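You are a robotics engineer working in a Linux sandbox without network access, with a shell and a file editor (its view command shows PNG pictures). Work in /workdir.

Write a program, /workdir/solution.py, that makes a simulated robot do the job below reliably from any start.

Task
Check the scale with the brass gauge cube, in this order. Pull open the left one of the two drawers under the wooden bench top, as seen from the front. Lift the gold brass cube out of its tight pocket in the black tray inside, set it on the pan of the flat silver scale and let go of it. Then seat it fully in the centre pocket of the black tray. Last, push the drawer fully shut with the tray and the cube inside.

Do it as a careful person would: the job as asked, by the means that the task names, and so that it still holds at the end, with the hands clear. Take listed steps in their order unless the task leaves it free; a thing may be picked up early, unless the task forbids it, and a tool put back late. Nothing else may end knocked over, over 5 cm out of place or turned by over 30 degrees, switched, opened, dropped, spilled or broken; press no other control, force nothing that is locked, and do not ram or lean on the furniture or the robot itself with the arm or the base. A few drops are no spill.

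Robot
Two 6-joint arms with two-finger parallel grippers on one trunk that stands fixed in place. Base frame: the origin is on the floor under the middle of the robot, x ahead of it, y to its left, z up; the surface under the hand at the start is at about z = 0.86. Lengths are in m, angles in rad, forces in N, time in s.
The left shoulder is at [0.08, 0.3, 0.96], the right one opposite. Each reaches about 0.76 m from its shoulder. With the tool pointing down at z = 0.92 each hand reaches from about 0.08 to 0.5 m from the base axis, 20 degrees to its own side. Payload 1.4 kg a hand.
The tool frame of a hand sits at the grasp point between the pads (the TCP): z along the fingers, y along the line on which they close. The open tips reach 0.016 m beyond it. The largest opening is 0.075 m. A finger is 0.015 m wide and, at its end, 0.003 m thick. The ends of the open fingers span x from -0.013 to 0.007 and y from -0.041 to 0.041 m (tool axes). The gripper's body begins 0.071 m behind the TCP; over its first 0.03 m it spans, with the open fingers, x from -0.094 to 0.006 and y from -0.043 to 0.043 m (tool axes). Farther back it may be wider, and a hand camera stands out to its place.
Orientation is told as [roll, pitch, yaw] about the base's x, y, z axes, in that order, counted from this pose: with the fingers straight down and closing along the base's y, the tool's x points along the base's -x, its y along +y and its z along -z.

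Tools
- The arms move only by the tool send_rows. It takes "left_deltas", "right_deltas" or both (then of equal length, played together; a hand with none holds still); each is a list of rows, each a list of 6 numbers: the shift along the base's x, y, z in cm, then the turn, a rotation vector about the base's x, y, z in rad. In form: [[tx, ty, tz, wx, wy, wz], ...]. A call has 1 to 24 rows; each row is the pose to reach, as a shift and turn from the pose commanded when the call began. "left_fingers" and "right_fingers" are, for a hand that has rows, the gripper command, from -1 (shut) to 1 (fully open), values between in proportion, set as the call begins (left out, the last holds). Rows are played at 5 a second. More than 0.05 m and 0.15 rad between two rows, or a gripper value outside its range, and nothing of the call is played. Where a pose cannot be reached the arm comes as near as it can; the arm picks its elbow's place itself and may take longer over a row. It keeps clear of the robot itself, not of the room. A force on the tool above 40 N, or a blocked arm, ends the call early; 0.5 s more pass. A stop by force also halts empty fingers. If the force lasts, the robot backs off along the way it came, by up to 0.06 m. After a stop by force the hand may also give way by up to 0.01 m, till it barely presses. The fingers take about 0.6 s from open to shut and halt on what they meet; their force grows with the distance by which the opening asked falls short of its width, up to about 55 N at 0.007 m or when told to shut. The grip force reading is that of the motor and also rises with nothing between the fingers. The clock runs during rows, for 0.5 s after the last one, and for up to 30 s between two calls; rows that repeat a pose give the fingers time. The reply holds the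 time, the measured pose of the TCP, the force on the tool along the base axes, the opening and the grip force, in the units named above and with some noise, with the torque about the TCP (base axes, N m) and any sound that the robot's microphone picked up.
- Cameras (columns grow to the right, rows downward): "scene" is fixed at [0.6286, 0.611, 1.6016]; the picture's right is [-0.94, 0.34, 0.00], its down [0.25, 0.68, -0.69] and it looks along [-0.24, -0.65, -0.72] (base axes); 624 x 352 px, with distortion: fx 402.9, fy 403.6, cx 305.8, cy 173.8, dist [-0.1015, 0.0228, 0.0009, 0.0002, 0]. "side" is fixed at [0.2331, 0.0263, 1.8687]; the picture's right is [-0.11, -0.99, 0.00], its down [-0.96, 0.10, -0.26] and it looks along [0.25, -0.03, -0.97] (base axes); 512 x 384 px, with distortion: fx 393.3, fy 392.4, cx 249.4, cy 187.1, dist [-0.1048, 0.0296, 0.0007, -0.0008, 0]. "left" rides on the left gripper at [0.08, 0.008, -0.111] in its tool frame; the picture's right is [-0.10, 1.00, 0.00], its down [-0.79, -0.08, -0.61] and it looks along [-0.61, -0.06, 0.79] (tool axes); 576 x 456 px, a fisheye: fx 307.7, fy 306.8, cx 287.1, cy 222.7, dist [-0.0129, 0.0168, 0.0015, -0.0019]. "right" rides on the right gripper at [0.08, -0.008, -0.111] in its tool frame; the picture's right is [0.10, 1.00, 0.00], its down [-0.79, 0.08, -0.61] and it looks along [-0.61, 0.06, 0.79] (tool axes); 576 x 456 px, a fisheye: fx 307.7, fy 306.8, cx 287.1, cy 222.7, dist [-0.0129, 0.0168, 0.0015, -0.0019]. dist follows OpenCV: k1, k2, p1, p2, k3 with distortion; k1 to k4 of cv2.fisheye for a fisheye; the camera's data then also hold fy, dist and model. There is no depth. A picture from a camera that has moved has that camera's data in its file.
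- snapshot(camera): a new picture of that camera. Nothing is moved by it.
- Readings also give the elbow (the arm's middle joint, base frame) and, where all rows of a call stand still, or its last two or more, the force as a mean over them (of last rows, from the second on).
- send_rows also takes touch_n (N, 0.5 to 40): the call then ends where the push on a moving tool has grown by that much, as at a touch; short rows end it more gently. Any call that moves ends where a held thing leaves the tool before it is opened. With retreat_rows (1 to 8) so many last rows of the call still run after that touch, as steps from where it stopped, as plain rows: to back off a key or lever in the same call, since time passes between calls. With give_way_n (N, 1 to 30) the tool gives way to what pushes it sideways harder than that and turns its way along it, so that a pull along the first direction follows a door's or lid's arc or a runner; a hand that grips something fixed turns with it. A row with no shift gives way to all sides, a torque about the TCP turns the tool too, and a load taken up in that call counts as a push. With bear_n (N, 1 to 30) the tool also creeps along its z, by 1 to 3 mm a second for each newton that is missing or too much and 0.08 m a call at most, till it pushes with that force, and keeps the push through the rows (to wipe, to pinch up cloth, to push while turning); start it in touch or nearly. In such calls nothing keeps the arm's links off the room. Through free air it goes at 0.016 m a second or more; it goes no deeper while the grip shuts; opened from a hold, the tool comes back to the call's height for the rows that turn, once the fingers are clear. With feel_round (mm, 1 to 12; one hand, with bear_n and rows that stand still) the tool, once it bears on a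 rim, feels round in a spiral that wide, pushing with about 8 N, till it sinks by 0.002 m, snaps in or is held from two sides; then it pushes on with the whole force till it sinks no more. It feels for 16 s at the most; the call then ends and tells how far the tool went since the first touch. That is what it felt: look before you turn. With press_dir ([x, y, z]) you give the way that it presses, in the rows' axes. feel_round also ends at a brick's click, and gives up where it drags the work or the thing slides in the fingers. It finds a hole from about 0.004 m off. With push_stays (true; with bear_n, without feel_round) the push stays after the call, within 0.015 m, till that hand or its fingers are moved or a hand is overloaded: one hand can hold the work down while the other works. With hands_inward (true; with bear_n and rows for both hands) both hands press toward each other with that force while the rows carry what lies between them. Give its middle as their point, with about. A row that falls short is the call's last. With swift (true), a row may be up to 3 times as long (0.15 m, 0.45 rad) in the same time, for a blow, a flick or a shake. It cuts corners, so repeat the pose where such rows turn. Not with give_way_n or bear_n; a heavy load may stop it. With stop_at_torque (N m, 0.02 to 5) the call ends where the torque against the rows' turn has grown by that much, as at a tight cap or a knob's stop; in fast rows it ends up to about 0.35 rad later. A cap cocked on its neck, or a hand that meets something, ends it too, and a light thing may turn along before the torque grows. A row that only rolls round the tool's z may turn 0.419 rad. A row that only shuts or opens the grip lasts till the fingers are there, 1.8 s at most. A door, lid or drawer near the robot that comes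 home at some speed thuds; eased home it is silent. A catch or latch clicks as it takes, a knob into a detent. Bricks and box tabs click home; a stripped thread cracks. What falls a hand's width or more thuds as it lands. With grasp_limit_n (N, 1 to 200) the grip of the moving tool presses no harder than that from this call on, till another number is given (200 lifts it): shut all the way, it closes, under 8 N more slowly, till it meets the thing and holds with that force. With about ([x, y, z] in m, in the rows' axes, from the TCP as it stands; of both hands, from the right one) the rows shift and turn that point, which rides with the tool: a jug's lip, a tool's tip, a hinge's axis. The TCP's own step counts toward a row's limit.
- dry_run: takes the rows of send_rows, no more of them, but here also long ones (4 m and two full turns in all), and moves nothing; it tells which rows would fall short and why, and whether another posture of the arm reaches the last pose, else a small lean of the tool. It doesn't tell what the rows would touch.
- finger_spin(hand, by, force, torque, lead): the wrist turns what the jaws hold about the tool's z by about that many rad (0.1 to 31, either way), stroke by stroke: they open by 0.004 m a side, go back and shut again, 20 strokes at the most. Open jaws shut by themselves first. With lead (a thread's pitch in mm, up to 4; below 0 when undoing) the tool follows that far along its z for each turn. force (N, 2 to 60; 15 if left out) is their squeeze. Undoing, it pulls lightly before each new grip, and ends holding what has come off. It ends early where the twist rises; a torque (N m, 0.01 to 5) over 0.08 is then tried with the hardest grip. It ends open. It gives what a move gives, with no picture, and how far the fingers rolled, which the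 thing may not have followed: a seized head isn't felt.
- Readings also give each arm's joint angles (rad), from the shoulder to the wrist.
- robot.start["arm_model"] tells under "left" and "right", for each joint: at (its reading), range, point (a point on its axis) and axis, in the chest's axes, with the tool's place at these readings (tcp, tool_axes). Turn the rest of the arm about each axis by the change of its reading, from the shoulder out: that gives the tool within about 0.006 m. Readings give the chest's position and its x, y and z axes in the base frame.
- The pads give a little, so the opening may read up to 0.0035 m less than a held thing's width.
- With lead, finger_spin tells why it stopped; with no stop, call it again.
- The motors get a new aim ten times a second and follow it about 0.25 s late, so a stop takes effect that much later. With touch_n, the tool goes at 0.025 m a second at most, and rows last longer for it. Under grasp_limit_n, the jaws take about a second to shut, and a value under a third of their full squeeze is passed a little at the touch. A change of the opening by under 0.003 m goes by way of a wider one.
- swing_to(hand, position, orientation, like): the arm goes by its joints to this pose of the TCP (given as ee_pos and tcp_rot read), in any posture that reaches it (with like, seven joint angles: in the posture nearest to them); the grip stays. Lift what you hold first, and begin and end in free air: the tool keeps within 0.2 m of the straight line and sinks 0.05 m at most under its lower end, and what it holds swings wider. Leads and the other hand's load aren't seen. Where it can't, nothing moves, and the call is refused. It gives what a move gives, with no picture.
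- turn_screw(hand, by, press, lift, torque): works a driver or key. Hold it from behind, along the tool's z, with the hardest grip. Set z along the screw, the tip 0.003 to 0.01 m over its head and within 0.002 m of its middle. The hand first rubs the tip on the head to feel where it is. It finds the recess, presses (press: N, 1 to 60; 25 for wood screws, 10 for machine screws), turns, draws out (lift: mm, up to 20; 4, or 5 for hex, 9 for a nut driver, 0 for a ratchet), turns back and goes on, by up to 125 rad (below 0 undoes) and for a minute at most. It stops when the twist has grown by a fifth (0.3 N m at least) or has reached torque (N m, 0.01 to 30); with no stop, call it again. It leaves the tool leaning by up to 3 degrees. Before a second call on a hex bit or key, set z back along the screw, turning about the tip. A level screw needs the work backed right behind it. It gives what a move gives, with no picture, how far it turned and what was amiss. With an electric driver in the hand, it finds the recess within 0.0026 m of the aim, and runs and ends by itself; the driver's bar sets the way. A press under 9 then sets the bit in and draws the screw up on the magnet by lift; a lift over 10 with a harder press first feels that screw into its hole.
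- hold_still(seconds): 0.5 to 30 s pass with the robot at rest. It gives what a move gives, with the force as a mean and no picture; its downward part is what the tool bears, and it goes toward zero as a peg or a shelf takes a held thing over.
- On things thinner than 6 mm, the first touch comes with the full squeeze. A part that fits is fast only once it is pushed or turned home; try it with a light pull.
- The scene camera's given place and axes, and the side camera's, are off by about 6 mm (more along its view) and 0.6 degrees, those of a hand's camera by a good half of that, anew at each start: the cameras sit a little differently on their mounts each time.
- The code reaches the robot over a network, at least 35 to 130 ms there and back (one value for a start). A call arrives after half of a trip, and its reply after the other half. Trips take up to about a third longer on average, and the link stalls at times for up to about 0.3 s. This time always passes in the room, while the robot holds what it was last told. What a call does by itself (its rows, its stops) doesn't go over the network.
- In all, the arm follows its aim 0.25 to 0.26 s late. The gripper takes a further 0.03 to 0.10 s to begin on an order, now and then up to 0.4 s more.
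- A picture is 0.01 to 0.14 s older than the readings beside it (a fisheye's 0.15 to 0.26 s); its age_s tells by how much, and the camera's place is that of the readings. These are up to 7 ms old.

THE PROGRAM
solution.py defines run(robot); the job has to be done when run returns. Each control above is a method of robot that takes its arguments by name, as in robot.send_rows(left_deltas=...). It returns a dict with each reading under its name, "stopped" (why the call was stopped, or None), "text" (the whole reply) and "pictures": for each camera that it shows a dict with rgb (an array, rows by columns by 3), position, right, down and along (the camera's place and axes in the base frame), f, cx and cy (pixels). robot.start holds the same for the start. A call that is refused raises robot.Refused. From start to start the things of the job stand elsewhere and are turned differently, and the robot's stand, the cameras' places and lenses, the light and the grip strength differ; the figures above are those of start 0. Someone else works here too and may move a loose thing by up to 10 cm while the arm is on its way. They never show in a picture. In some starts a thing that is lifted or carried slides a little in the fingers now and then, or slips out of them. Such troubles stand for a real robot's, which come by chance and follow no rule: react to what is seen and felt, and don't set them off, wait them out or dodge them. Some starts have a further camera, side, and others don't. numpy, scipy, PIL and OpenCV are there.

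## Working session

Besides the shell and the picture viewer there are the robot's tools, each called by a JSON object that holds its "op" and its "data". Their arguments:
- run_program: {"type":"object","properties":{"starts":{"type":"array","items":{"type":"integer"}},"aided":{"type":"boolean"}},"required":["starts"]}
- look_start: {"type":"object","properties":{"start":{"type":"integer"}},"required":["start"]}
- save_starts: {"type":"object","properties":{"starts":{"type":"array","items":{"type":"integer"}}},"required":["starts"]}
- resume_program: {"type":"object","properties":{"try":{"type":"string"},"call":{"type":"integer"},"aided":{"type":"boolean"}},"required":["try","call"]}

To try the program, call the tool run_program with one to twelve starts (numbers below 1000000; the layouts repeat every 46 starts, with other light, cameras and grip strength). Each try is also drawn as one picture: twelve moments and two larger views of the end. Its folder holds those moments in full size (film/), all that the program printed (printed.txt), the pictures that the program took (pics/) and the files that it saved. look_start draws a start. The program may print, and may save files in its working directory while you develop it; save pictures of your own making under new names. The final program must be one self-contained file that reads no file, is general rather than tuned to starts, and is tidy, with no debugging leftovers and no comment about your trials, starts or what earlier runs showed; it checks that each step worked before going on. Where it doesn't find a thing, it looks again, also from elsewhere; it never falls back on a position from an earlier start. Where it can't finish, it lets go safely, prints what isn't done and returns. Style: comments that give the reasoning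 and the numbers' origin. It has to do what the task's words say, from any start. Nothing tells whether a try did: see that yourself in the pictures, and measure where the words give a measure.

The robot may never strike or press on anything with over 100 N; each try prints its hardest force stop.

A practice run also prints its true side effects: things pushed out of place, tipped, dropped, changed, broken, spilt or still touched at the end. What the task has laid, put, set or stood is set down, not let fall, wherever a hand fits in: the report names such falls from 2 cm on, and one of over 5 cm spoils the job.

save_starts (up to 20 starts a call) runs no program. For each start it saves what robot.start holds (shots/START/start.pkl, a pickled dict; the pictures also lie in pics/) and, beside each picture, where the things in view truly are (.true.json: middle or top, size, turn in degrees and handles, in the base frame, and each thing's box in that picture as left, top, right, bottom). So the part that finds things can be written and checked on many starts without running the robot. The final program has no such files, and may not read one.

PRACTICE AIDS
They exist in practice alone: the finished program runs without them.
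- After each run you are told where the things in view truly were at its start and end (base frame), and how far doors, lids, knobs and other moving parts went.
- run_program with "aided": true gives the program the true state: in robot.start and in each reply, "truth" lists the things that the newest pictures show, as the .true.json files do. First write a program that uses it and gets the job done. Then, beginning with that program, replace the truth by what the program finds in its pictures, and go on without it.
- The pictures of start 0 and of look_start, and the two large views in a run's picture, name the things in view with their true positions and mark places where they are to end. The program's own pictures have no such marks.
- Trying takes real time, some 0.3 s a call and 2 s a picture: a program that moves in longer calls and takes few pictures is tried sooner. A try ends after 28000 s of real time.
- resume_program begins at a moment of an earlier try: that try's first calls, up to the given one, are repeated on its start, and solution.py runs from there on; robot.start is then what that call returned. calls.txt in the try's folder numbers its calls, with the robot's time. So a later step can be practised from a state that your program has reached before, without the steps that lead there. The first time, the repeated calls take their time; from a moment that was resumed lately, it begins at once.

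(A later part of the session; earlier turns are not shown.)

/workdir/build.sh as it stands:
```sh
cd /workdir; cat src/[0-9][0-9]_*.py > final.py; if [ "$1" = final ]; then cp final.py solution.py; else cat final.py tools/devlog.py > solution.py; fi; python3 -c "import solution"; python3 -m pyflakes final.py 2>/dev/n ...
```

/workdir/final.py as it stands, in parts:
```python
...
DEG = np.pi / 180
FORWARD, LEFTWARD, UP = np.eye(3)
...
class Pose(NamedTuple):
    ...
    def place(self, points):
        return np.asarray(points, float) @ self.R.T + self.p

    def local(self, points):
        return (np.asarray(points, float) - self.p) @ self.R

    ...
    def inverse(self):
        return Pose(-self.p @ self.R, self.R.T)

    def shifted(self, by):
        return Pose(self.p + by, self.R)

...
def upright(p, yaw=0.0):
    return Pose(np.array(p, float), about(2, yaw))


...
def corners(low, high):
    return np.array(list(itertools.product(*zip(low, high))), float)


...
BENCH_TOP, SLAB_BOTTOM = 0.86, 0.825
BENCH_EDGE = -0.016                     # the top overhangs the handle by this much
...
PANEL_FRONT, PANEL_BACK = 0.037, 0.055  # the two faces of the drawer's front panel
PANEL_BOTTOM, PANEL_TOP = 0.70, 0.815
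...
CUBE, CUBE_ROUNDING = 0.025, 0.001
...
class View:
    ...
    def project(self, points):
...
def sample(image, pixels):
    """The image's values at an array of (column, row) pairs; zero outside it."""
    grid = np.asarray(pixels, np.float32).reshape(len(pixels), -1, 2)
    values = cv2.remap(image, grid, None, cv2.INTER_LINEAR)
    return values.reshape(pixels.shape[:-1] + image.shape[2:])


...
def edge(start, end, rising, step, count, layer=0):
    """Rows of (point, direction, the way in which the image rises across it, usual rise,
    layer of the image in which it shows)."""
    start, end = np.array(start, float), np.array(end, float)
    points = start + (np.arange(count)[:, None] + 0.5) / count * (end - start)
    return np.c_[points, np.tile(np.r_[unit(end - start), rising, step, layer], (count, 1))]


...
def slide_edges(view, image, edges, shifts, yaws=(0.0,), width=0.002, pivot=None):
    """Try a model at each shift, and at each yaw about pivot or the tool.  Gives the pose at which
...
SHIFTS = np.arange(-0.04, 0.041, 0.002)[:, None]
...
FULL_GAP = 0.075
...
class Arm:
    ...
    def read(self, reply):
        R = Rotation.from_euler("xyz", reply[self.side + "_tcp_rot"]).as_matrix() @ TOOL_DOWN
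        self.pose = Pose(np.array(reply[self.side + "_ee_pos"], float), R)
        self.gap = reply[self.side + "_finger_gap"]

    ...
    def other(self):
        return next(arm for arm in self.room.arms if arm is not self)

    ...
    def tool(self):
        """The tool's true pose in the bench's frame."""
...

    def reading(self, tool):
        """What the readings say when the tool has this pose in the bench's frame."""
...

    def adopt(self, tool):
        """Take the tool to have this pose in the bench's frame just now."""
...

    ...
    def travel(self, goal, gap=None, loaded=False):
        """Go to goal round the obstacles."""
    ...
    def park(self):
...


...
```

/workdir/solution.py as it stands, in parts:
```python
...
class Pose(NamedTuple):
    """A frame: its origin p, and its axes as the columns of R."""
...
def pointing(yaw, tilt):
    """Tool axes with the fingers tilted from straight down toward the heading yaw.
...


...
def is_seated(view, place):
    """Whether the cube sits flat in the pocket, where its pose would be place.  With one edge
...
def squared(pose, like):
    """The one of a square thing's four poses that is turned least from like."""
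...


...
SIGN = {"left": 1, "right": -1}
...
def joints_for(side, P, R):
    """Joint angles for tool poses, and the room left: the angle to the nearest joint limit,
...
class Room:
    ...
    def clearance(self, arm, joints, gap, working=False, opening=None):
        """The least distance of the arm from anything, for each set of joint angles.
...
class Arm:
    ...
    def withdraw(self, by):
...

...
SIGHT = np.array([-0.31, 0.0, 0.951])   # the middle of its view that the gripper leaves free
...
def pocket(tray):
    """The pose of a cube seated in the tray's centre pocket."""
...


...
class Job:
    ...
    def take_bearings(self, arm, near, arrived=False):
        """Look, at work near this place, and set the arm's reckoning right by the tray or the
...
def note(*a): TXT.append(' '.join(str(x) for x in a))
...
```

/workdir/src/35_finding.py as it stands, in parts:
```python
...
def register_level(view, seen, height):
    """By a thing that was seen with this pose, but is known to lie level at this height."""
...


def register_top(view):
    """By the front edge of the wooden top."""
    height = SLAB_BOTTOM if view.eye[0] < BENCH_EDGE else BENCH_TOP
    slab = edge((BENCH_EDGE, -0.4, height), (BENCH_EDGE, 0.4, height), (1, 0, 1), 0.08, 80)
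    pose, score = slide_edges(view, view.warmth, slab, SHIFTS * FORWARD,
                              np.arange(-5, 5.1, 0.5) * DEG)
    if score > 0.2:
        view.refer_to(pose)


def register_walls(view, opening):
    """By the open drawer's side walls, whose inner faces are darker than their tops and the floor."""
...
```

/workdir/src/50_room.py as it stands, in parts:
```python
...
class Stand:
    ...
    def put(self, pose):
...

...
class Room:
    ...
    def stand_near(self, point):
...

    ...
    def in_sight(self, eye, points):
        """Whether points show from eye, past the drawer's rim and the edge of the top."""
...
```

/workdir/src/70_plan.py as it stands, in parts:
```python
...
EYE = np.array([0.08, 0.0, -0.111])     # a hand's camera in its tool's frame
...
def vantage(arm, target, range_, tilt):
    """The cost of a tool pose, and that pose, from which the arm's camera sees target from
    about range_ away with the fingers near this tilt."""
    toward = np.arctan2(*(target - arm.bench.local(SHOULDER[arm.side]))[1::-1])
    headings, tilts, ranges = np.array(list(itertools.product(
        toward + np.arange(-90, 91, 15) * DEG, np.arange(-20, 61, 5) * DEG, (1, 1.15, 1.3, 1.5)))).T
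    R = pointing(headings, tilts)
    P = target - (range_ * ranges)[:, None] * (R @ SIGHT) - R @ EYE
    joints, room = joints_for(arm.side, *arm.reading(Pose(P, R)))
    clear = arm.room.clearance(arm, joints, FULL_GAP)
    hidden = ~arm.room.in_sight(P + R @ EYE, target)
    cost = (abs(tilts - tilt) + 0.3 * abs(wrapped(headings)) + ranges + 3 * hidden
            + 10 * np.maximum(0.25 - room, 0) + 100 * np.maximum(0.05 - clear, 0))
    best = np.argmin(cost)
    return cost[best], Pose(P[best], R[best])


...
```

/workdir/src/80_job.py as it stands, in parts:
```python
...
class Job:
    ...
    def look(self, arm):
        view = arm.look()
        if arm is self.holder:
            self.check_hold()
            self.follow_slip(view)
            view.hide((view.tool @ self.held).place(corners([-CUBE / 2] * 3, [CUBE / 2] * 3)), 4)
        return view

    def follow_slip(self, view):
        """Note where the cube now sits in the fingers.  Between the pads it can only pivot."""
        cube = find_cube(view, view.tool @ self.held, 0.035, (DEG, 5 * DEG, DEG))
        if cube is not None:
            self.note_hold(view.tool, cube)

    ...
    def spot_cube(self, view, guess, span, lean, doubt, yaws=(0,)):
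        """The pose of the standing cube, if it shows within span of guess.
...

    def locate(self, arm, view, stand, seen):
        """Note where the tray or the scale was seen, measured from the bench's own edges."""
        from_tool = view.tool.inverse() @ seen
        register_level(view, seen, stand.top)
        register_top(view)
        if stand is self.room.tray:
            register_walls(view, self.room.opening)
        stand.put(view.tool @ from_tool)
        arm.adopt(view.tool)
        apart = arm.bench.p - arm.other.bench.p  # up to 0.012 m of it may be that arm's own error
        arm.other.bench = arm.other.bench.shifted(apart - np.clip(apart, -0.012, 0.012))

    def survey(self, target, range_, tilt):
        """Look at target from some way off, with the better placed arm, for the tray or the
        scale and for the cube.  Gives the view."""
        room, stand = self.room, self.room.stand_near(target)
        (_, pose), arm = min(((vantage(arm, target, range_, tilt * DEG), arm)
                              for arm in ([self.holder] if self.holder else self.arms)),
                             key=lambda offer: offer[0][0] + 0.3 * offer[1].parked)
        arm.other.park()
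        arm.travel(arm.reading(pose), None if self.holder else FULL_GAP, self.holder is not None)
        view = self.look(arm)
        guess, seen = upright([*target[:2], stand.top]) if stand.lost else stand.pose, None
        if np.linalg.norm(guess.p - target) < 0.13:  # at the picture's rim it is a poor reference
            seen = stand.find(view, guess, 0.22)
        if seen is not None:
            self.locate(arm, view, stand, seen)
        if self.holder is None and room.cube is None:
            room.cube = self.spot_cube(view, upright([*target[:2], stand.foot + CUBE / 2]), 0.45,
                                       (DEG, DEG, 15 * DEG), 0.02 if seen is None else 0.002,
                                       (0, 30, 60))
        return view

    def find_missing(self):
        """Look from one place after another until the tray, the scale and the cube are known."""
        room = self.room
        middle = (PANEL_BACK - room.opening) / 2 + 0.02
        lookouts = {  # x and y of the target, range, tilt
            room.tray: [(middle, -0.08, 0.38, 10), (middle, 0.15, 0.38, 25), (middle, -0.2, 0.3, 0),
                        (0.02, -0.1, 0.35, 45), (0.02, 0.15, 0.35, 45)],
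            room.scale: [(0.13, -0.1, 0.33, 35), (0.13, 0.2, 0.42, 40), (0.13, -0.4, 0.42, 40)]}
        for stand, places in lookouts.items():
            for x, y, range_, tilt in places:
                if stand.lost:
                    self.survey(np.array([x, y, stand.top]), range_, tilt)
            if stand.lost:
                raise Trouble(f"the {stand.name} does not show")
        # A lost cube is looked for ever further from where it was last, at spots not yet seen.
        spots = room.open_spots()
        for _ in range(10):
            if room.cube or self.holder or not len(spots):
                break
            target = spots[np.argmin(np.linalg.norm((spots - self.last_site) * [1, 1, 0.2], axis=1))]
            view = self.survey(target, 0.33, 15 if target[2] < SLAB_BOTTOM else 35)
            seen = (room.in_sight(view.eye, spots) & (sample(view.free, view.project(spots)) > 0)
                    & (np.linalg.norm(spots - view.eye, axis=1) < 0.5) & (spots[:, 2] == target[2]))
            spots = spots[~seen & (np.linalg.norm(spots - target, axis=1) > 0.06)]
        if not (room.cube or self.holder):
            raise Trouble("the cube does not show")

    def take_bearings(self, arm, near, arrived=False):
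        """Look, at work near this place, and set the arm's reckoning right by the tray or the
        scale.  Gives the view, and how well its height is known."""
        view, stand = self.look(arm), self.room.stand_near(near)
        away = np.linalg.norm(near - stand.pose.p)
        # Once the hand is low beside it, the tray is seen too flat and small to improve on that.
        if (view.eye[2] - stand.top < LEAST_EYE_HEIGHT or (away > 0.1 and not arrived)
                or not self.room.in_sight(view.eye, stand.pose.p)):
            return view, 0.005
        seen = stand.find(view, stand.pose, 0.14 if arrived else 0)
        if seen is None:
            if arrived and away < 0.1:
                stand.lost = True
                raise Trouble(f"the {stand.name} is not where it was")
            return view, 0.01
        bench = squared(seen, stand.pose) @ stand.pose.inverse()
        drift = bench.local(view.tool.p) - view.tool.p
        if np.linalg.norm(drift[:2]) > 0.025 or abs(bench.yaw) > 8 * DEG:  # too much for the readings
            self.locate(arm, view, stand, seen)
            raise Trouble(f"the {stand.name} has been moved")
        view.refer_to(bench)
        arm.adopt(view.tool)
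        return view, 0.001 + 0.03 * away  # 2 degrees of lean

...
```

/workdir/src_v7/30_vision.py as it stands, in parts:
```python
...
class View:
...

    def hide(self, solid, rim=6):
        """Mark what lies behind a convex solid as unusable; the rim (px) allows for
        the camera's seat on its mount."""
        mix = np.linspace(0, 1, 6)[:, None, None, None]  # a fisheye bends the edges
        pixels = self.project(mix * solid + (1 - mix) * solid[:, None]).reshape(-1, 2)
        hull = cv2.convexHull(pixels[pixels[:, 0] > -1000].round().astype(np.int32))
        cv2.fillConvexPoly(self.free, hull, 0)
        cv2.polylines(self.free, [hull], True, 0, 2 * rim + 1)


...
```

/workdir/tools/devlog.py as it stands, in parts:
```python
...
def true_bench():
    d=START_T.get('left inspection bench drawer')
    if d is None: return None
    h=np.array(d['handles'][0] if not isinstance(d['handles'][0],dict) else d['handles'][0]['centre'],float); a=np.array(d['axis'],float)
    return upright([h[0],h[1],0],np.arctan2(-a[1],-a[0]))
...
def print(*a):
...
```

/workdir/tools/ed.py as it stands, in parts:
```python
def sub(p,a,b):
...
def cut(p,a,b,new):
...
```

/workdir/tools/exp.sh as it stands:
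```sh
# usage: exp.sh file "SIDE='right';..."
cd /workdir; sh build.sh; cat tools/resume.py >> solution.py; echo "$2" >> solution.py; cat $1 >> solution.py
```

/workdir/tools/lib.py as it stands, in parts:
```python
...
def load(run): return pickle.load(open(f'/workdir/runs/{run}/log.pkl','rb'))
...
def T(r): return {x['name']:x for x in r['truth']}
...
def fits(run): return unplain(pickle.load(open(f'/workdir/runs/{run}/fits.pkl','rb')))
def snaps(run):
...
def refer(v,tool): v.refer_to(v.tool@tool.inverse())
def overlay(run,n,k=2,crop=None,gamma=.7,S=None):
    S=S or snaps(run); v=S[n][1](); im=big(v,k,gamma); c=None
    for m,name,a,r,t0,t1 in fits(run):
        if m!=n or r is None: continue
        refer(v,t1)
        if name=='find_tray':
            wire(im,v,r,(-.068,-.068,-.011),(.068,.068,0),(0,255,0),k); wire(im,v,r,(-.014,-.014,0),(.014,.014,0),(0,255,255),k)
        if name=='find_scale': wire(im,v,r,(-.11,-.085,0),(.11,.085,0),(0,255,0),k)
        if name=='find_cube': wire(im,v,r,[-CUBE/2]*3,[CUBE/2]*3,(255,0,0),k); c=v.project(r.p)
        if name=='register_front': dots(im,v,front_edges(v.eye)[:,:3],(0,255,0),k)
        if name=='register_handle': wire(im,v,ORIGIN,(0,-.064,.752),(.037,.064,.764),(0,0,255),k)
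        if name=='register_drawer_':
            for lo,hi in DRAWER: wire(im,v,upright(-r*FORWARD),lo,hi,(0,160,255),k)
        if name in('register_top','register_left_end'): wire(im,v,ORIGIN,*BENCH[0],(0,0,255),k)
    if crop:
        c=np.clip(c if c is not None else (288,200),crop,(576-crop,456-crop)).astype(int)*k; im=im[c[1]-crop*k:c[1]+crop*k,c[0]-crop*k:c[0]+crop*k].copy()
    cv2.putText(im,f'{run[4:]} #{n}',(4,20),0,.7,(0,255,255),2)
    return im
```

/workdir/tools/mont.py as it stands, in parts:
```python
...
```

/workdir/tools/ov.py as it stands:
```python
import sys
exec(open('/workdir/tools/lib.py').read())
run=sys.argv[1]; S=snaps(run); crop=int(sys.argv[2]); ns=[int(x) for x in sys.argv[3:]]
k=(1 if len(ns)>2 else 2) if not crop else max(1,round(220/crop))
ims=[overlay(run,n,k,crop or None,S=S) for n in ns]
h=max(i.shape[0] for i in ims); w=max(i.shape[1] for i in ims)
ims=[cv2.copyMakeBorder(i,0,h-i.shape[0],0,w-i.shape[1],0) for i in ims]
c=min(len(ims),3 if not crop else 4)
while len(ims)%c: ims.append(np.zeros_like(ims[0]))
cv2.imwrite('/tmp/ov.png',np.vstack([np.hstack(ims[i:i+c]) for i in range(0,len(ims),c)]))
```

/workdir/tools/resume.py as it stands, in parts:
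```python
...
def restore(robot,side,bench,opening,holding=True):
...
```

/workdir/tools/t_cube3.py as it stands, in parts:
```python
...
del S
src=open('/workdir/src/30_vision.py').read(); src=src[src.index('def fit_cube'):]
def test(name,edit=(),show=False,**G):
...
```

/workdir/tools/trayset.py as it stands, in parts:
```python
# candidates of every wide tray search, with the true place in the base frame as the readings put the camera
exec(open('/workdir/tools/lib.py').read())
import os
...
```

```bash
cd /workdir && python3 tools/ov.py 028_start17 0 19 24 26 28 146 210 && cp /tmp/ov.png /tmp/a.png && python3 tools/ov.py 028_start13 0 19 167 169 207 209 && cp /tmp/ov.png /tmp/b.png; sed -n '/^#19 /,/^#30 /p' runs/028_start17/log.txt | cut -c1-220
```

```text
#19 snap left survey<find_missing TRUE cube rel [-42. -42.  12.] yaw 0.0 tilt 0
   spot [-42.  -42.5  11.7] yaw 1.4 lean [-0.1  0.3]
   survey opening 0.409 true 0.4083 tray (array([-273.4, -146.8]), -2) scale None ['err [-6.  7.  0.] yaw -0.5 lean [-0.5  1.4  1.5]']
#20 t=46.8 l travel<survey<find_missing n=6 d=[161.5 -33.   34.1] p=[0.5863, -0.0323, 0.9948] F=[6.4, -5.7, 2.9] gap=0.0746/0.1  
#21 snap left survey<find_missing
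   survey opening 0.409 true 0.4083 tray (array([-273.4, -146.8]), -2) scale [ 132.  -182.7] ['err [-1.  8. -3.] yaw -0.5 lean [-0.4  0.3  1. ]']
   grip cost 25.1 right heading -1 tilt -8 opening 0.409
   grip cost 25.1 right heading -1 tilt -8 opening 0.409
   grip cost 24.6 right heading -1 tilt -8 opening 0.443
   grip cost 31.9 right heading -1 tilt -8 opening 0.359
   grip cost 37.6 right heading -1 tilt -4 opening 0.309
   grip cost 25.1 right heading -1 tilt -8 opening 0.409
#22 t=57.1 l travel<park<pick n=18 d=[-349.4  470.6  109.8] p=[0.2419, 0.4402, 1.1045] F=[2.9, 0.0, 4.0] gap=0.0746/0.0  
#23 t=61.6 r travel<pick n=12 d=[ 116.9  291.8 -247.4] p=[0.3538, -0.1483, 0.8553] F=[-5.8, -2.6, 0.9] gap=0.0461/0.1  
#24 snap right take_bearings<pick TRUE cube rel [-42. -42.  12.] yaw 0.0 tilt 0
PRINT Setback: the tray has been moved.
#25 t=67.2 r travel<survey<find_missing n=11 d=[-41.1 -63.5  28.5] p=[0.3169, -0.2127, 0.8794] F=[4.5, 2.0, 0.2] gap=0.0751/0.0  
#26 snap right survey<find_missing TRUE cube rel [-42. -42.  12.] yaw 0.0 tilt 0
   spot [-45.1 -42.   12.4] yaw -1.5 lean [-0.6  0.2]
   survey opening 0.409 true 0.4083 tray (array([-285.5, -164.6]), -2) scale [ 132.  -182.7] ['err [-26.  -6.   5.] yaw -0.5 lean [2.9 3.5 1.4]']
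   grip cost 3178.8 right heading -4 tilt -8 opening 0.409
   grip cost 3178.8 right heading -4 tilt -8 opening 0.409
   grip cost 3178.7 right heading -4 tilt -8 opening 0.443
   grip cost 3190.7 right heading -4 tilt -8 opening 0.359
   grip cost 3202.9 right heading -4 tilt 0 opening 0.309
   grip cost 3178.8 right heading -4 tilt -8 opening 0.409
PRINT Setback: no grip on the cube is within reach.
#27 t=75.2 r travel<survey<find_missing n=2 d=[ 41.2 -41.9  11.4] p=[0.3552, -0.2535, 0.8926] F=[1.0, -0.3, 0.0] gap=0.0751/0.1  
#28 snap right survey<find_missing TRUE cube rel [-42. -42.  12.] yaw 0.0 tilt 0
   spot [-37.7 -41.9  11.6] yaw 0.0 lean [-0.1 -0.3]
   survey opening 0.409 true 0.4083 tray (array([-261.4, -143.4]), 0) scale [ 132.  -182.7] ['err [ 15.  10. -10.] yaw -0.5 lean [-0.4  1.7 -1.1]']
   grip cost 28.3 right heading 90 tilt 16 opening 0.409
   grip cost 28.3 right heading 90 tilt 16 opening 0.409
   grip cost 28.2 right heading 90 tilt 8 opening 0.443
   grip cost 32.6 left heading -90 tilt 32 opening 0.359
   grip cost 35.9 left heading -90 tilt 44 opening 0.309
   grip cost 28.3 right heading 90 tilt 16 opening 0.409
#29 t=86.0 r travel<pick n=4 d=[  5.4  72.3 -31. ] p=[0.3636, -0.181, 0.8636] F=[0.1, -1.0, 2.4] gap=0.0459/0.0  
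#30 snap right take_bearings<pick TRUE cube rel [-42. -42.  12.] yaw 0.0 tilt 0
```

View /tmp/a.png

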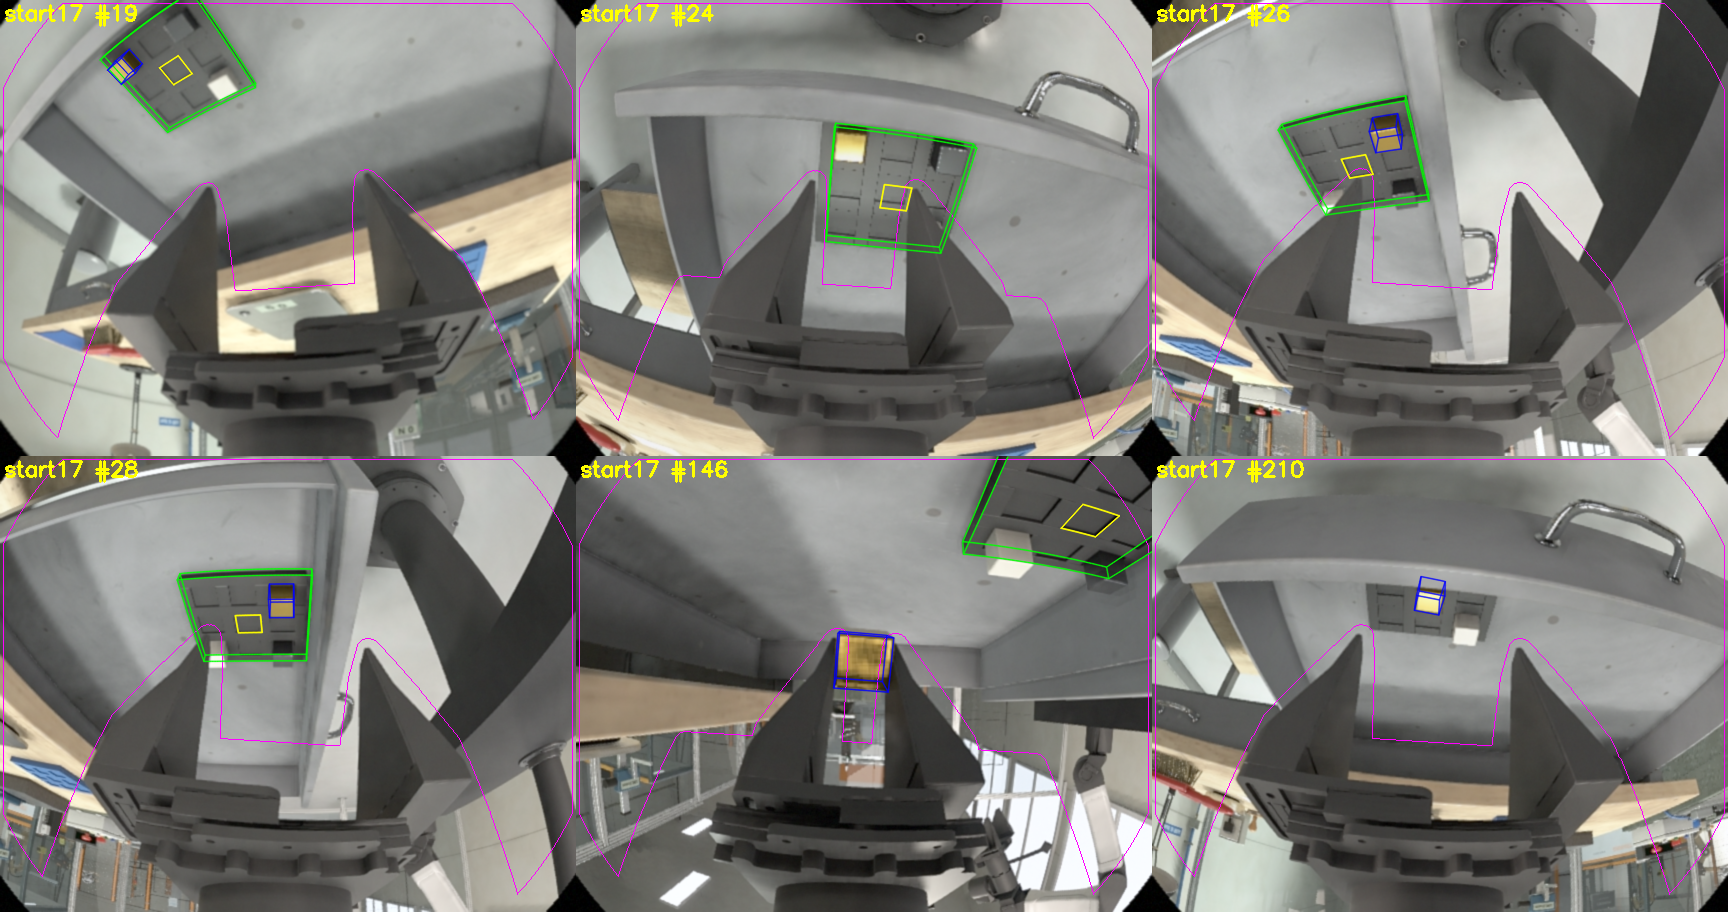

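View /tmp/b.png

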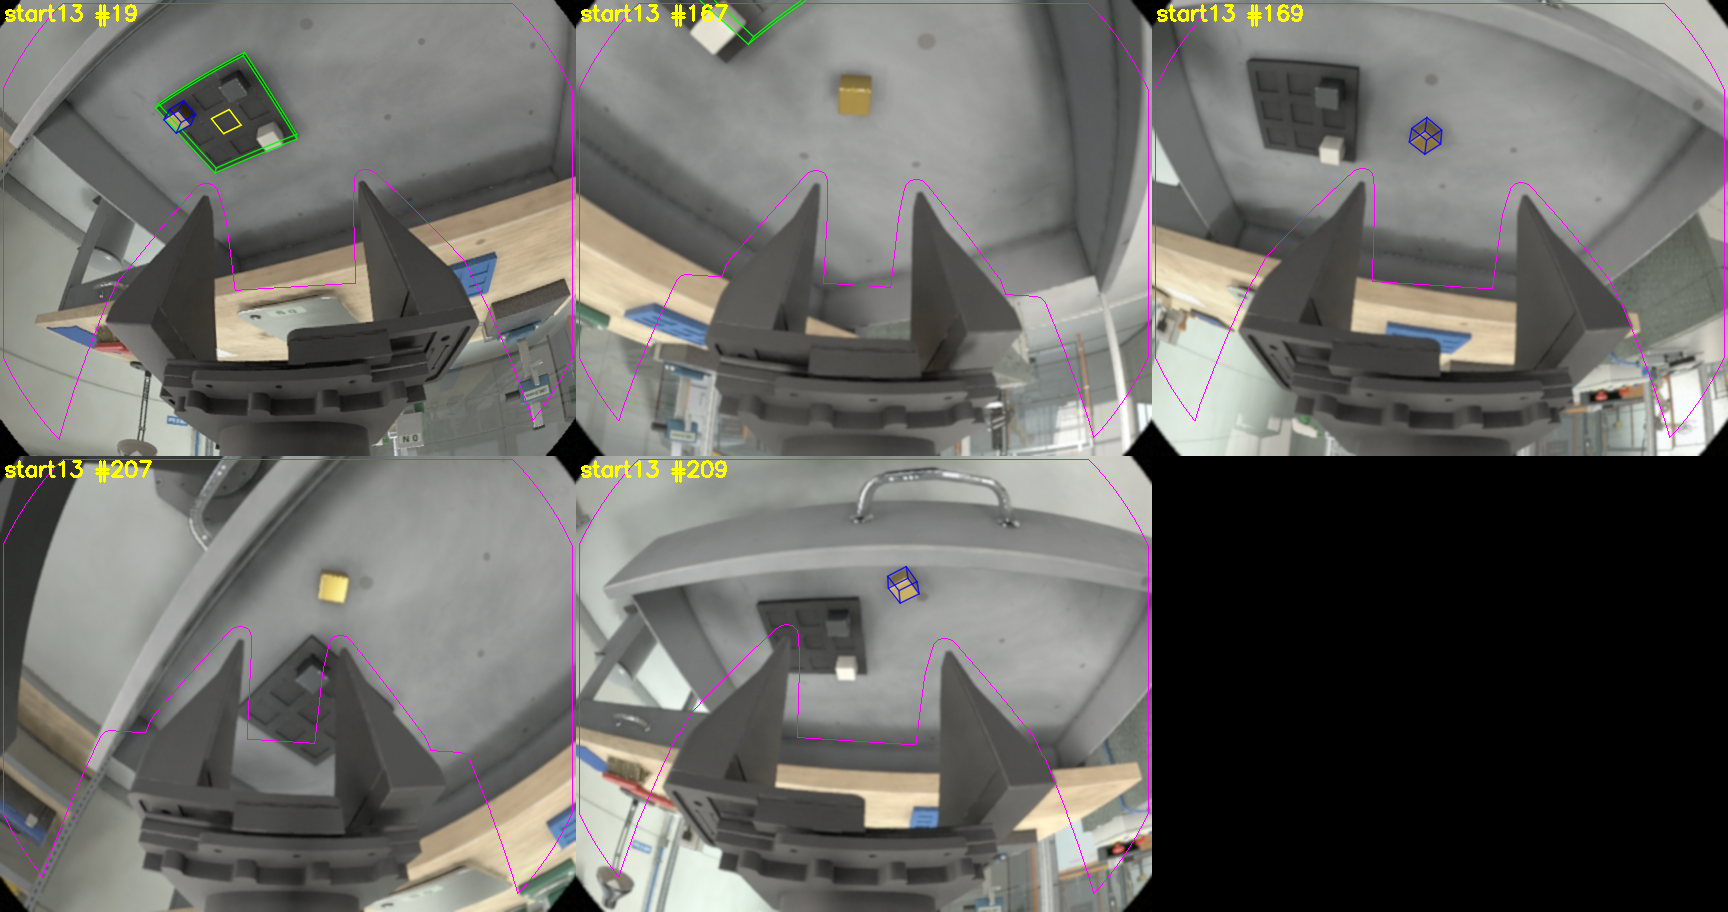

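```bash
cd /workdir && cat > /tmp/t7.py <<'E'
exec(open('/workdir/tools/lib.py').read())
import os,re
rows=[]
for run in sorted(os.listdir('runs')):
    if run<'025': continue
    try: S=snaps(run); F=fits(run); L=load(run)
    except Exception as e: continue
    d=T(L[0][4]).get('left inspection bench drawer')
    if d is None: continue
    h=np.array(d['handles'][0] if not isinstance(d['handles'][0],dict) else d['handles'][0]['centre'],float); a=np.array(d['axis'],float)
    B=upright([h[0],h[1],0],np.arctan2(-a[1],-a[0]))
    for n,name,a,r,t0,t1 in F:
        if name!='register_top' or n<10: continue
        v=S[n][1](); raw=B.local(v.tool.p); refer(v,t0)
        height = SLAB_BOTTOM if v.eye[0] < BENCH_EDGE else BENCH_TOP
        slab = edge((BENCH_EDGE, -0.4, height), (BENCH_EDGE, 0.4, height), (1, 0, 1), 0.08, 80)
        pose, score = slide_edges(v, v.warmth, slab, SHIFTS * FORWARD, np.arange(-5, 5.1, 0.5) * DEG)
        fr=sample(v.free,v.project(pose.place(slab[:,:3])))>0
        ys=slab[fr,1]-v.tool.p[1]
        w=[f for f in F if f[0]==n and f[1]=='register_walls']
        print(f'{run[:3]}_{run[9:]:2s} {n:3d} {S[n][0][:6]} {list(S[n][2]["pictures"])[0][0]} sc{score:.2f} sh{fr.mean():.2f} y{ys.min() if len(ys) else 0:5.2f}..{ys.max() if len(ys) else 0:5.2f} x{v.eye[0]:5.2f} ex {1000*(t0.p-raw)[0]:4.0f}->{1000*(t1.p-raw)[0]:4.0f} yaw{pose.yaw/DEG:4.1f}', f'ey {1000*(w[0][4].p-raw)[1]:4.0f}->{1000*(w[0][5].p-raw)[1]:4.0f}' if w else '')
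E
python3 /tmp/t7.py > /tmp/t7.txt; wc -l /tmp/t7.txt; grep " ey " /tmp/t7.txt | cut -c1-110
```

```text
98 /tmp/t7.txt
028_12  22 survey l sc0.82 sh0.65 y-0.29.. 0.50 x-0.37 ex   -8->  28 yaw 2.5 ey   25->  25
028_13  19 survey l sc0.97 sh0.54 y-0.22.. 0.30 x-0.35 ex    7->  -1 yaw-2.0 ey    1->  13
028_13 167 take_b r sc0.51 sh0.17 y-0.09.. 0.04 x-0.28 ex    4->  42 yaw-4.0 ey   -9->  -9
028_17  19 survey l sc0.96 sh0.57 y-0.21.. 0.32 x-0.35 ex   -4->  -6 yaw 1.0 ey  -13->   7
028_17  24 take_b r sc0.03 sh0.26 y 0.33.. 0.53 x-0.39 ex    8->   8 yaw 4.0 ey   -6->  -6
028_17  26 survey r sc0.58 sh0.21 y 0.07.. 0.23 x-0.36 ex    8-> -26 yaw 1.5 ey   -6->  -6
028_17  28 survey r sc0.68 sh0.26 y 0.06.. 0.26 x-0.35 ex  -25->  15 yaw-2.5 ey   -6->  10
028_17 146 take_b r sc0.77 sh0.34 y-0.06.. 0.20 x-0.17 ex   -3->  35 yaw-5.0 ey    5->   5
028_21  19 survey l sc0.94 sh0.47 y-0.17.. 0.30 x-0.34 ex    9->   9 yaw 5.0 ey  -12->   2
028_22  20 survey l sc0.97 sh0.54 y-0.16.. 0.36 x-0.37 ex    6->   4 yaw 5.0 ey  -10-> -10
028_22  44 take_b r sc0.85 sh0.33 y 0.32.. 0.57 x-0.41 ex   -5->  27 yaw-2.5 ey   -4-> -10
028_22  46 survey r sc0.67 sh0.26 y 0.37.. 0.57 x-0.46 ex   27->   9 yaw 2.0 ey  -10-> -14
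028_22 200 survey r sc0.69 sh0.29 y-0.29.. 0.50 x-0.41 ex    7->  11 yaw-1.0 ey  -15-> -13
028_22 285 survey r sc0.41 sh0.17 y-0.29.. 0.50 x-0.44 ex   24->  14 yaw 0.0 ey  -15-> -13
028_22 329 survey r sc0.41 sh0.16 y-0.29.. 0.50 x-0.44 ex   19->   7 yaw 1.0 ey  -13-> -13
028_22 371 survey r sc0.43 sh0.17 y-0.29.. 0.50 x-0.44 ex   11->  13 yaw-0.5 ey  -17-> -17
028_24  19 survey l sc0.95 sh0.62 y-0.32.. 0.47 x-0.37 ex   -3->  -5 yaw-0.5 ey   27->  11
028_24 102 survey r sc0.72 sh0.30 y-0.23.. 0.56 x-0.35 ex   15->   9 yaw 2.5 ey   -4->  -4
028_25  21 survey l sc0.94 sh0.60 y-0.31.. 0.45 x-0.37 ex   13->   3 yaw 2.0 ey   30->  14
028_8   18 survey l sc0.97 sh0.53 y-0.22.. 0.28 x-0.35 ex    2->  -0 yaw 2.5 ey  -13->   9
```

```bash
cd /workdir && python3 - <<'E'
import re,numpy as np
R=[]
for l in open('/tmp/t7.txt'):
    m=re.search(r'sc([\d.]+) sh([\d.]+) y\s*(-?[\d.]+)\.\.\s*(-?[\d.]+) x\s*(-?[\d.]+) ex\s*(-?\d+)->\s*(-?\d+) yaw\s*(-?[\d.]+)',l)
    R.append([float(x) for x in m.groups()])
R=np.array(R)
for name,mask in (('straddle',(R[:,2]<-0.1)&(R[:,3]>0.1)),('onesided',~((R[:,2]<-0.1)&(R[:,3]>0.1)))):
    for lo,hi in ((0,.2),(.2,.5),(.5,.8),(.8,.9),(.9,1.1)):
        k=mask&(R[:,0]>=lo)&(R[:,0]<hi)
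        if k.any(): print(name,lo,hi,k.sum(),'before rms',np.sqrt(np.mean(R[k,5]**2)).round(),'after rms',np.sqrt(np.mean(R[k,6]**2)).round(),'max',abs(R[k,6]).max(), 'mean',R[k,6].mean().round())
E
awk '{print}' /tmp/t7.txt | python3 -c "
import sys,re
for l in sys.stdin:
    if abs(int(re.search(r'->\s*(-?\d+) yaw',l).group(1)))>17: print(l.rstrip()[:100])"
```

```text
straddle 0.2 0.5 4 before rms 27.0 after rms 20.0 max 34.0 mean 17.0
straddle 0.5 0.8 4 before rms 9.0 after rms 17.0 max 29.0 mean 14.0
straddle 0.8 0.9 2 before rms 17.0 after rms 20.0 max 28.0 mean 12.0
straddle 0.9 1.1 56 before rms 9.0 after rms 6.0 max 16.0 mean 1.0
onesided 0 0.2 2 before rms 9.0 after rms 9.0 max 9.0 mean 8.0
onesided 0.2 0.5 1 before rms 4.0 after rms 44.0 max 44.0 mean 44.0
onesided 0.5 0.8 6 before rms 16.0 after rms 29.0 max 42.0 mean 7.0
onesided 0.8 0.9 5 before rms 8.0 after rms 14.0 max 27.0 mean 1.0
onesided 0.9 1.1 18 before rms 10.0 after rms 7.0 max 16.0 mean -2.0
025_27  92 take_b l sc0.26 sh0.15 y-0.03.. 0.08 x-0.29 ex    4->  44 yaw 5.0
025_27  94 survey l sc0.32 sh0.21 y-0.37.. 0.42 x-0.42 ex   44->  34 yaw 1.0
027_16  20 survey l sc0.51 sh0.45 y-0.15.. 0.29 x-0.31 ex   -7->  29 yaw 5.0
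027_19 250 survey r sc0.55 sh0.57 y-0.07.. 0.57 x-0.36 ex    6-> -34 yaw-4.0
028_12  22 survey l sc0.82 sh0.65 y-0.29.. 0.50 x-0.37 ex   -8->  28 yaw 2.5 ey   25->  25
028_13 167 take_b r sc0.51 sh0.17 y-0.09.. 0.04 x-0.28 ex    4->  42 yaw-4.0 ey   -9->  -9
028_17  26 survey r sc0.58 sh0.21 y 0.07.. 0.23 x-0.36 ex    8-> -26 yaw 1.5 ey   -6->  -6
028_17 146 take_b r sc0.77 sh0.34 y-0.06.. 0.20 x-0.17 ex   -3->  35 yaw-5.0 ey    5->   5
028_22  44 take_b r sc0.85 sh0.33 y 0.32.. 0.57 x-0.41 ex   -5->  27 yaw-2.5 ey   -4-> -10
```

```bash
cd /workdir && cp -r src src_v8 && cat > /tmp/e.py <<'E'
exec(open('/workdir/tools/ed.py').read())
sub('35_finding.py','''def register_top(view):
    """By the front edge of the wooden top."""''','''def register_top(view, least):
    """By the front edge of the wooden top, if at least this share of it shows."""''')
sub('35_finding.py','    if score > 0.2:\n','    if score > least:\n')
sub('36_bench.py','    register_top(view)\n','    register_top(view, 0.2)\n')
sub('30_vision.py','''    def hide(self, solid, rim=6):''','''    def covers(self, points):
        return sample(self.whole, self.project(np.atleast_2d(points))).min() > 0

    def hide(self, solid, rim=6):''')
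sub('70_plan.py','''    hidden = ~arm.room.in_sight(P + R @ EYE, target)
''','''    around = target + corners((-0.06, -0.06, 0), (0.06, 0.06, 0))
    hidden = (~arm.room.in_sight(P + R @ EYE, target)
              + np.mean(~arm.room.in_sight((P + R @ EYE)[:, None], around), 1) / 3)
''')
sub('80_job.py','''            view.hide((view.tool @ self.held).place(corners([-CUBE / 2] * 3, [CUBE / 2] * 3)), 4)
        return view
''','''            view.hide((view.tool @ self.held).place(corners([-CUBE / 2] * 3, [CUBE / 2] * 3)), 4)
        # Seen from outside, the drawer's dark panel could pass for the tray's near edge.
        back = PANEL_BACK - self.room.opening + 0.01
        if view.eye[0] < back:
            for y in np.arange(-0.35, 0.35, 0.05):
                view.hide(corners((back - 0.04, y, PANEL_BOTTOM), (back, y + 0.05, PANEL_TOP)))
        return view
''')
cut('80_job.py','    def locate(self','    def find_missing','''    def locate(self, arm, view, stand, seen):
        """Note where the tray or the scale was seen, measured from the bench's own edges."""
        from_tool = view.tool.inverse() @ seen
        register_level(view, seen, stand.top)
        register_top(view, 0.9)  # a part of that edge leaves shift and turn confused
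        if stand is self.room.tray:
            register_walls(view, self.room.opening)
        stand.put(view.tool @ from_tool)
        arm.adopt(view.tool)
        apart = arm.bench.p - arm.other.bench.p  # up to 0.012 m of it may be that arm's own error
        arm.other.bench = arm.other.bench.shifted(apart - np.clip(apart, -0.012, 0.012))

    def face(self, target, range_, tilt):
        """Bring the better placed hand to a view of target; gives that arm."""
        (_, pose), arm = min(((vantage(arm, target, range_, tilt * DEG), arm)
                              for arm in ([self.holder] if self.holder else self.arms)),
                             key=lambda offer: offer[0][0] + 0.3 * offer[1].parked)
        arm.other.park()
        arm.travel(arm.reading(pose), None if self.holder else FULL_GAP, self.holder is not None)
        return arm

    def survey(self, target, range_, tilt):
        """Look at target from some way off, for the tray or the scale and for the cube.
        Gives the view."""
        room, stand = self.room, self.room.stand_near(target)
        arm = self.face(target, range_, tilt)
        view, seen = self.look(arm), None
        if stand.lost:
            seen = stand.find(view, upright([*target[:2], stand.top]), 0.22)
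        elif view.covers(stand.pose.place(corners(*stand.boxes[0]))):
            seen = stand.find(view, stand.pose, 0.14)
        if seen is not None:
            self.locate(arm, view, stand, seen)
        if self.holder is None and room.cube is None:
            room.cube = self.spot_cube(view, upright([*target[:2], stand.foot + CUBE / 2]), 0.45,
                                       (DEG, DEG, 15 * DEG), 0.02 if seen is None else 0.002,
                                       (0, 30, 60))
        return view

''')
sub('80_job.py','''                or not self.room.in_sight(view.eye, stand.pose.p)):''','''                or not (view.covers(stand.pose.p) and self.room.in_sight(view.eye, stand.pose.p))):''')
E
python3 /tmp/e.py; sh build.sh; grep -n "snap.*release" runs/028_start24/log.txt runs/028_start22/log.txt | cut -c1-140; grep -B12 -A3 "snap.*release.*tilt [1-9]" runs/028_start24/log.txt | cut -c1-200 | tail -22; grep -c . runs/028_start24/calls.txt; tail -3 runs/028_start24/calls.txt
```

```text
runs/028_start24/log.txt:73:#53 snap right take_bearings<release<set_down TRUE cube rel [-34.6 -19.1  12. ] yaw 44.0 tilt 0
runs/028_start24/log.txt:135:#99 snap right take_bearings<release<seat TRUE cube rel [ 0.7  0.7 14. ] yaw 0.0 tilt 7
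runs/028_start24/log.txt:194:#142 snap right take_bearings<release<seat TRUE cube rel [-1.4 -1.4 12. ] yaw 1.0 tilt 0
runs/028_start22/log.txt:133:#79 snap right take_bearings<release<set_down TRUE cube rel [ 117. -104.    4.] yaw 9.0 tilt 0
runs/028_start22/log.txt:189:#115 snap right take_bearings<release<set_down TRUE cube rel [-41. -36.  12.] yaw -1.0 tilt 0
runs/028_start22/log.txt:248:#156 snap right take_bearings<release<set_down TRUE cube rel [131. -98.   4.] yaw 10.0 tilt 0
runs/028_start22/log.txt:303:#197 snap right take_bearings<release<seat TRUE cube rel [ 0.  0. 12.] yaw 0.0 tilt 0
runs/028_start22/log.txt:360:#239 snap right take_bearings<release<seat TRUE cube rel [-1.  1. 12.] yaw 0.0 tilt 0
runs/028_start22/log.txt:418:#282 snap right take_bearings<release<seat TRUE cube rel [-1.  1. 12.] yaw 0.0 tilt 0
runs/028_start22/log.txt:478:#326 snap right take_bearings<release<seat TRUE cube rel [-1.  1. 12.] yaw 0.0 tilt 0
runs/028_start22/log.txt:535:#368 snap right take_bearings<release<seat TRUE cube rel [-2.  1. 12.] yaw 1.0 tilt 0
runs/028_start22/log.txt:595:#412 snap right take_bearings<release<seat TRUE cube rel [-2.  0. 12.] yaw 0.0 tilt 0
runs/028_start22/log.txt:651:#452 snap right take_bearings<release<seat TRUE cube rel [-1.  0. 12.] yaw 0.0 tilt 0
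runs/028_start22/log.txt:774:#533 snap right take_bearings<release<seat TRUE cube rel [ 0.  0. 12.] yaw 1.0 tilt 0
runs/028_start22/log.txt:828:#572 snap right take_bearings<release<seat TRUE cube rel [-2.  1. 12.] yaw 0.0 tilt 0
runs/028_start22/log.txt:887:#614 snap right take_bearings<release<seat TRUE cube rel [-2.  1. 12.] yaw 0.0 tilt 0
runs/028_start22/log.txt:942:#654 snap right take_bearings<release<seat TRUE cube rel [-2.  1. 12.] yaw 0.0 tilt 0
runs/028_start22/log.txt:998:#695 snap right take_bearings<release<seat TRUE cube rel [-1.  1. 12.] yaw 1.0 tilt 0
runs/028_start22/log.txt:1054:#734 snap right take_bearings<release<seat TRUE cube rel [ 1.  1. 12.] yaw 0.0 tilt 0
#87 t=149.8 r press<land<seat n=6 d=[0. 0. 0.] p=[0.477, -0.0015, 0.746] F=[-1.4, -1.3, 4.5] gap=0.0247/33.5  
#88 t=151.2 r seat<set_down n=4 d=[-0.8 10.4  0. ] p=[0.4793, 0.0038, 0.7459] F=[-5.8, -4.4, 6.5] gap=0.0247/33.4  
#89 t=152.3 r seat<set_down n=3 d=[-4.6  6.7  0. ] p=[0.4791, 0.007, 0.7463] F=[-6.0, -7.7, 5.0] gap=0.0247/33.4  
#90 t=153.5 r seat<set_down n=3 d=[-5.6  5.7  0. ] p=[0.4757, 0.0128, 0.7464] F=[-1.4, -3.9, 5.0] gap=0.0247/33.7  
#91 t=154.2 r seat<set_down n=1 d=[-1.2  1.2  0. ] p=[0.4754, 0.0131, 0.7464] F=[-0.8, -4.5, 4.4] gap=0.0247/33.6  
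#92 t=155.0 r seat<set_down n=1 d=[-0.9  0.9  0. ] p=[0.4744, 0.0152, 0.7466] F=[0.5, -0.6, 4.4] gap=0.0247/33.8  
#93 t=157.0 r grip<release<seat n=6 d=[0. 0. 0.] p=[0.4723, 0.0166, 0.7439] F=[-2.5, -4.0, 3.9] gap=0.0456/0.1  
#94 t=158.1 r lift<release<seat n=3 d=[3.  2.7 9.6] p=[0.4726, 0.0167, 0.7446] F=[4.5, 1.8, 2.2] gap=0.0456/0.1  
#95 t=159.1 r lift<release<seat n=2 d=[2.6 2.4 9. ] p=[0.4716, 0.0182, 0.7451] F=[2.6, 1.5, -1.3] gap=0.0456/0.0  
#96 t=160.0 r lift<release<seat n=2 d=[2.4 2.2 8.6] p=[0.4693, 0.0225, 0.7482] F=[3.2, 2.9, -1.7] gap=0.0457/0.5  
#97 t=161.0 r lift<release<seat n=2 d=[1.6 1.4 5.9] p=[0.4701, 0.0238, 0.7522] F=[1.0, 0.8, -1.9] gap=0.0457/0.1  
#98 t=162.4 r withdraw<release<seat n=4 d=[-6.9 -1.7 31.8] p=[0.4683, 0.0268, 0.7891] F=[4.2, 3.8, -1.8] gap=0.0457/0.0  
#99 snap right take_bearings<release<seat TRUE cube rel [ 0.7  0.7 14. ] yaw 0.0 tilt 7
   bearings drift [-4.1  8.8  1.3] lean [ 1.1 -1.7 -1.2]  
#100 t=165.2 r withdraw<seat<set_down n=6 d=[-13.   -3.7  58.5] p=[0.4514, 0.0225, 0.845] F=[1.0, 0.3, -2.3] gap=0.0457/0.0  
#101 t=168.0 r travel<survey<find_missing n=10 d=[-43.5  22.2  55.7] p=[0.4093, 0.0463, 0.9137] F=[-3.3, -3.6, -1.0] gap=0.0746/0.0  
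153
151 255.8 s send_rows
152 257.4 s send_rows
153 262.6 s send_rows
```

```bash
cd /workdir && grep -H "snap.*release<seat" runs/0{16,17,18,19,20,21,22,23,24,25,26,27,28}_*/log.txt 2>/dev/null | grep -v " 12\. *\]" | sed 's/runs\///; s/\/log.txt//; s/take_bearings<release<seat//' | cut -c1-120; grep -H "snap.*release<seat" runs/028_start17/log.txt | cut -c1-130; cat tools/resume.py | head -8 >/dev/null; ls /tmp/x*.py /tmp/exp*.py 2>/dev/null
```

```text
028_start24:#99 snap right  TRUE cube rel [ 0.7  0.7 14. ] yaw 0.0 tilt 7
runs/028_start17/log.txt:#207 snap right take_bearings<release<seat TRUE cube rel [ 1. -1. 12.] yaw -3.0 tilt 0
runs/028_start17/log.txt:#245 snap right take_bearings<release<seat TRUE cube rel [ 1.  1. 12.] yaw 0.0 tilt 0
runs/028_start17/log.txt:#286 snap right take_bearings<release<seat TRUE cube rel [-1.  1. 12.] yaw -1.0 tilt 0
runs/028_start17/log.txt:#325 snap right take_bearings<release<seat TRUE cube rel [-0. -1. 12.] yaw -1.0 tilt 0
runs/028_start17/log.txt:#364 snap right take_bearings<release<seat TRUE cube rel [ 1. -0. 12.] yaw 0.0 tilt 0
/tmp/exp.py
/tmp/x1.py
```

```bash
cd /workdir && grep -H "TRUE cube rel" runs/0*/log.txt 2>/dev/null | grep -i "release\|check_seat\|inspect" | python3 -c "
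import sys,re
for l in sys.stdin:
    m=re.search(r'rel \[\s*(\S+)\s+(\S+)\s+(\S+?)\s*\]',l)
    x,y,z=map(float,m.groups())
    if abs(x)<12 and abs(y)<12 and 12.5<z<20: print(l.strip().replace('runs/','').replace('/log.txt','')[:140])
"; cat /tmp/x1.py | head -30; python3 - <<'E'
import pickle
D=pickle.load(open('/tmp/seats.pkl','rb'))
for d in D:
    if d[5][2]>0.0005: print(d[0],d[1],(d[5]*1000).round(1),d[6])
E
```

```text
028_start24:#99 snap right take_bearings<release<seat TRUE cube rel [ 0.7  0.7 14. ] yaw 0.0 tilt 7
def _run(robot):
    job,arm,place=restore(robot,SIDE,BENCH_,OPEN)
    job.room.tray.lost=False
    for i in range(N):
        try:
            if job.holder is None:
                job.find_missing(); job.pick(True)
            ok=job.set_down(True)
            _print(i,ok,'tilt',round(grip_tilt(job.held)/DEG),true_rel(LOG[-2][4] if LOG[-2][4].get('pictures') else LOG[-1][4]),job.room.cube and job.seated(),LAST['black sample tray middle centre pocket']['top'])
        except Trouble as t:
            _print('setback',t); job.get_clear()
017_start7 28 [-8.  -1.1  1.5] 10
017_start7 61 [ 5.  -1.   1.5] 9
017_start7 96 [-25.    8.    2.5] 0
017_start7 133 [ 3.  -0.1  1.5] 8
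022_start0 423 [ 2.1 -0.7  1.5] 7
022_start0 425 [ 2.1 -0.7  1.5] 7
023_start18 141 [ 0.7 -0.7  1.5] 7
023_start2 129 [ 2.1 -0.7  1.5] 8
023_start2 286 [ 0.  -1.4  1.5] 7
023_start2 352 [ 3.6 -0.5  1.5] 8
023_start2 400 [5.6 0.3 1.5] 9
023_start2 640 [ 1.3 -6.3  2.5] 9
024_start15 541 [ 2.9 -1.2  1.5] 8
024_start15 599 [6.3 1.3 1.5] 9
025_start29 221 [-0.  -1.4  1.5] 7
025_start29 288 [1.4 1.4 1.5] 7
025_start29 715 [ 0.7 -0.7  1.5] 7
025_start29 952 [ 2.9 -1.4  1.5] 8
025_start29 1085 [4.9 0.8 1.5] 8
025_start29 1226 [ 2.8 -1.4  1.5] 8
025_start29 1322 [2.1 2.1 1.5] 8
025_start29 1388 [5.7 1.4 1.5] 9
```

```bash
cd /workdir && cat > tools/mkexp.py <<'E'
# usage: mkexp.py RUN CALL body.py  -> solution.py for resume_program
import sys,subprocess
exec(open('/workdir/tools/lib.py').read())
run,call,body=sys.argv[1],int(sys.argv[2]),sys.argv[3]
L=load(run); d=T(L[0][4])['left inspection bench drawer']
h=np.array(d['handles'][0] if not isinstance(d['handles'][0],dict) else d['handles'][0]['centre'],float); a=np.array(d['axis'],float)
known={}; side=None
for x in L:
    if x[2]<=call:
        known.update(T(x[-1])); side=x[1] if x[1] in SIGN else side
subprocess.run(['sh','tools/exp.sh',body,f"SIDE={side!r}; BENCH_=upright([{h[0]},{h[1]},0],{np.arctan2(-a[1],-a[0])}); OPEN={known['left inspection bench drawer']['now']}"])
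print(side,known['left inspection bench drawer']['now'])
E
cat > /tmp/x2.py <<'E'
def forced(arm,target,range_,tilt,heading):
    R=pointing(heading,tilt); P=target-range_*(R@SIGHT)-R@EYE
    joints,room=joints_for(arm.side,*arm.reading(Pose(P,R)))
    ok=room>0.15 and arm.room.clearance(arm,joints,FULL_GAP)>0.03 and arm.room.in_sight(P+R@EYE,target+corners((-.03,-.03,0),(.03,.03,0))).all()
    return Pose(P,R) if ok else None
def _run(robot):
    job,arm,place=restore(robot,SIDE,BENCH_,OPEN,False)
    arm.withdraw(0.06); n=0
    for arm in (arm,arm.other):
      for heading in range(-135,136,45):
        for tilt in (15,30,45):
            for rg in (0.17,0.2,0.23,0.26):
                pose=forced(arm,place.p,rg,tilt*DEG,heading*DEG)
                if pose: break
            if not pose or n>=14: continue
            try:
                arm.other.park(); arm.travel(arm.reading(pose),FULL_GAP)
                view,doubt=job.take_bearings(arm,place.p,True); n+=1
                note('RES',arm.side,heading,tilt,rg,doubt,is_seated(view,squared(pocket(job.room.tray.pose),place)))
            except Trouble as t: note('RES',t)
E
python3 tools/mkexp.py 028_start24 99 /tmp/x2.py
```

```text
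right 0.427
```

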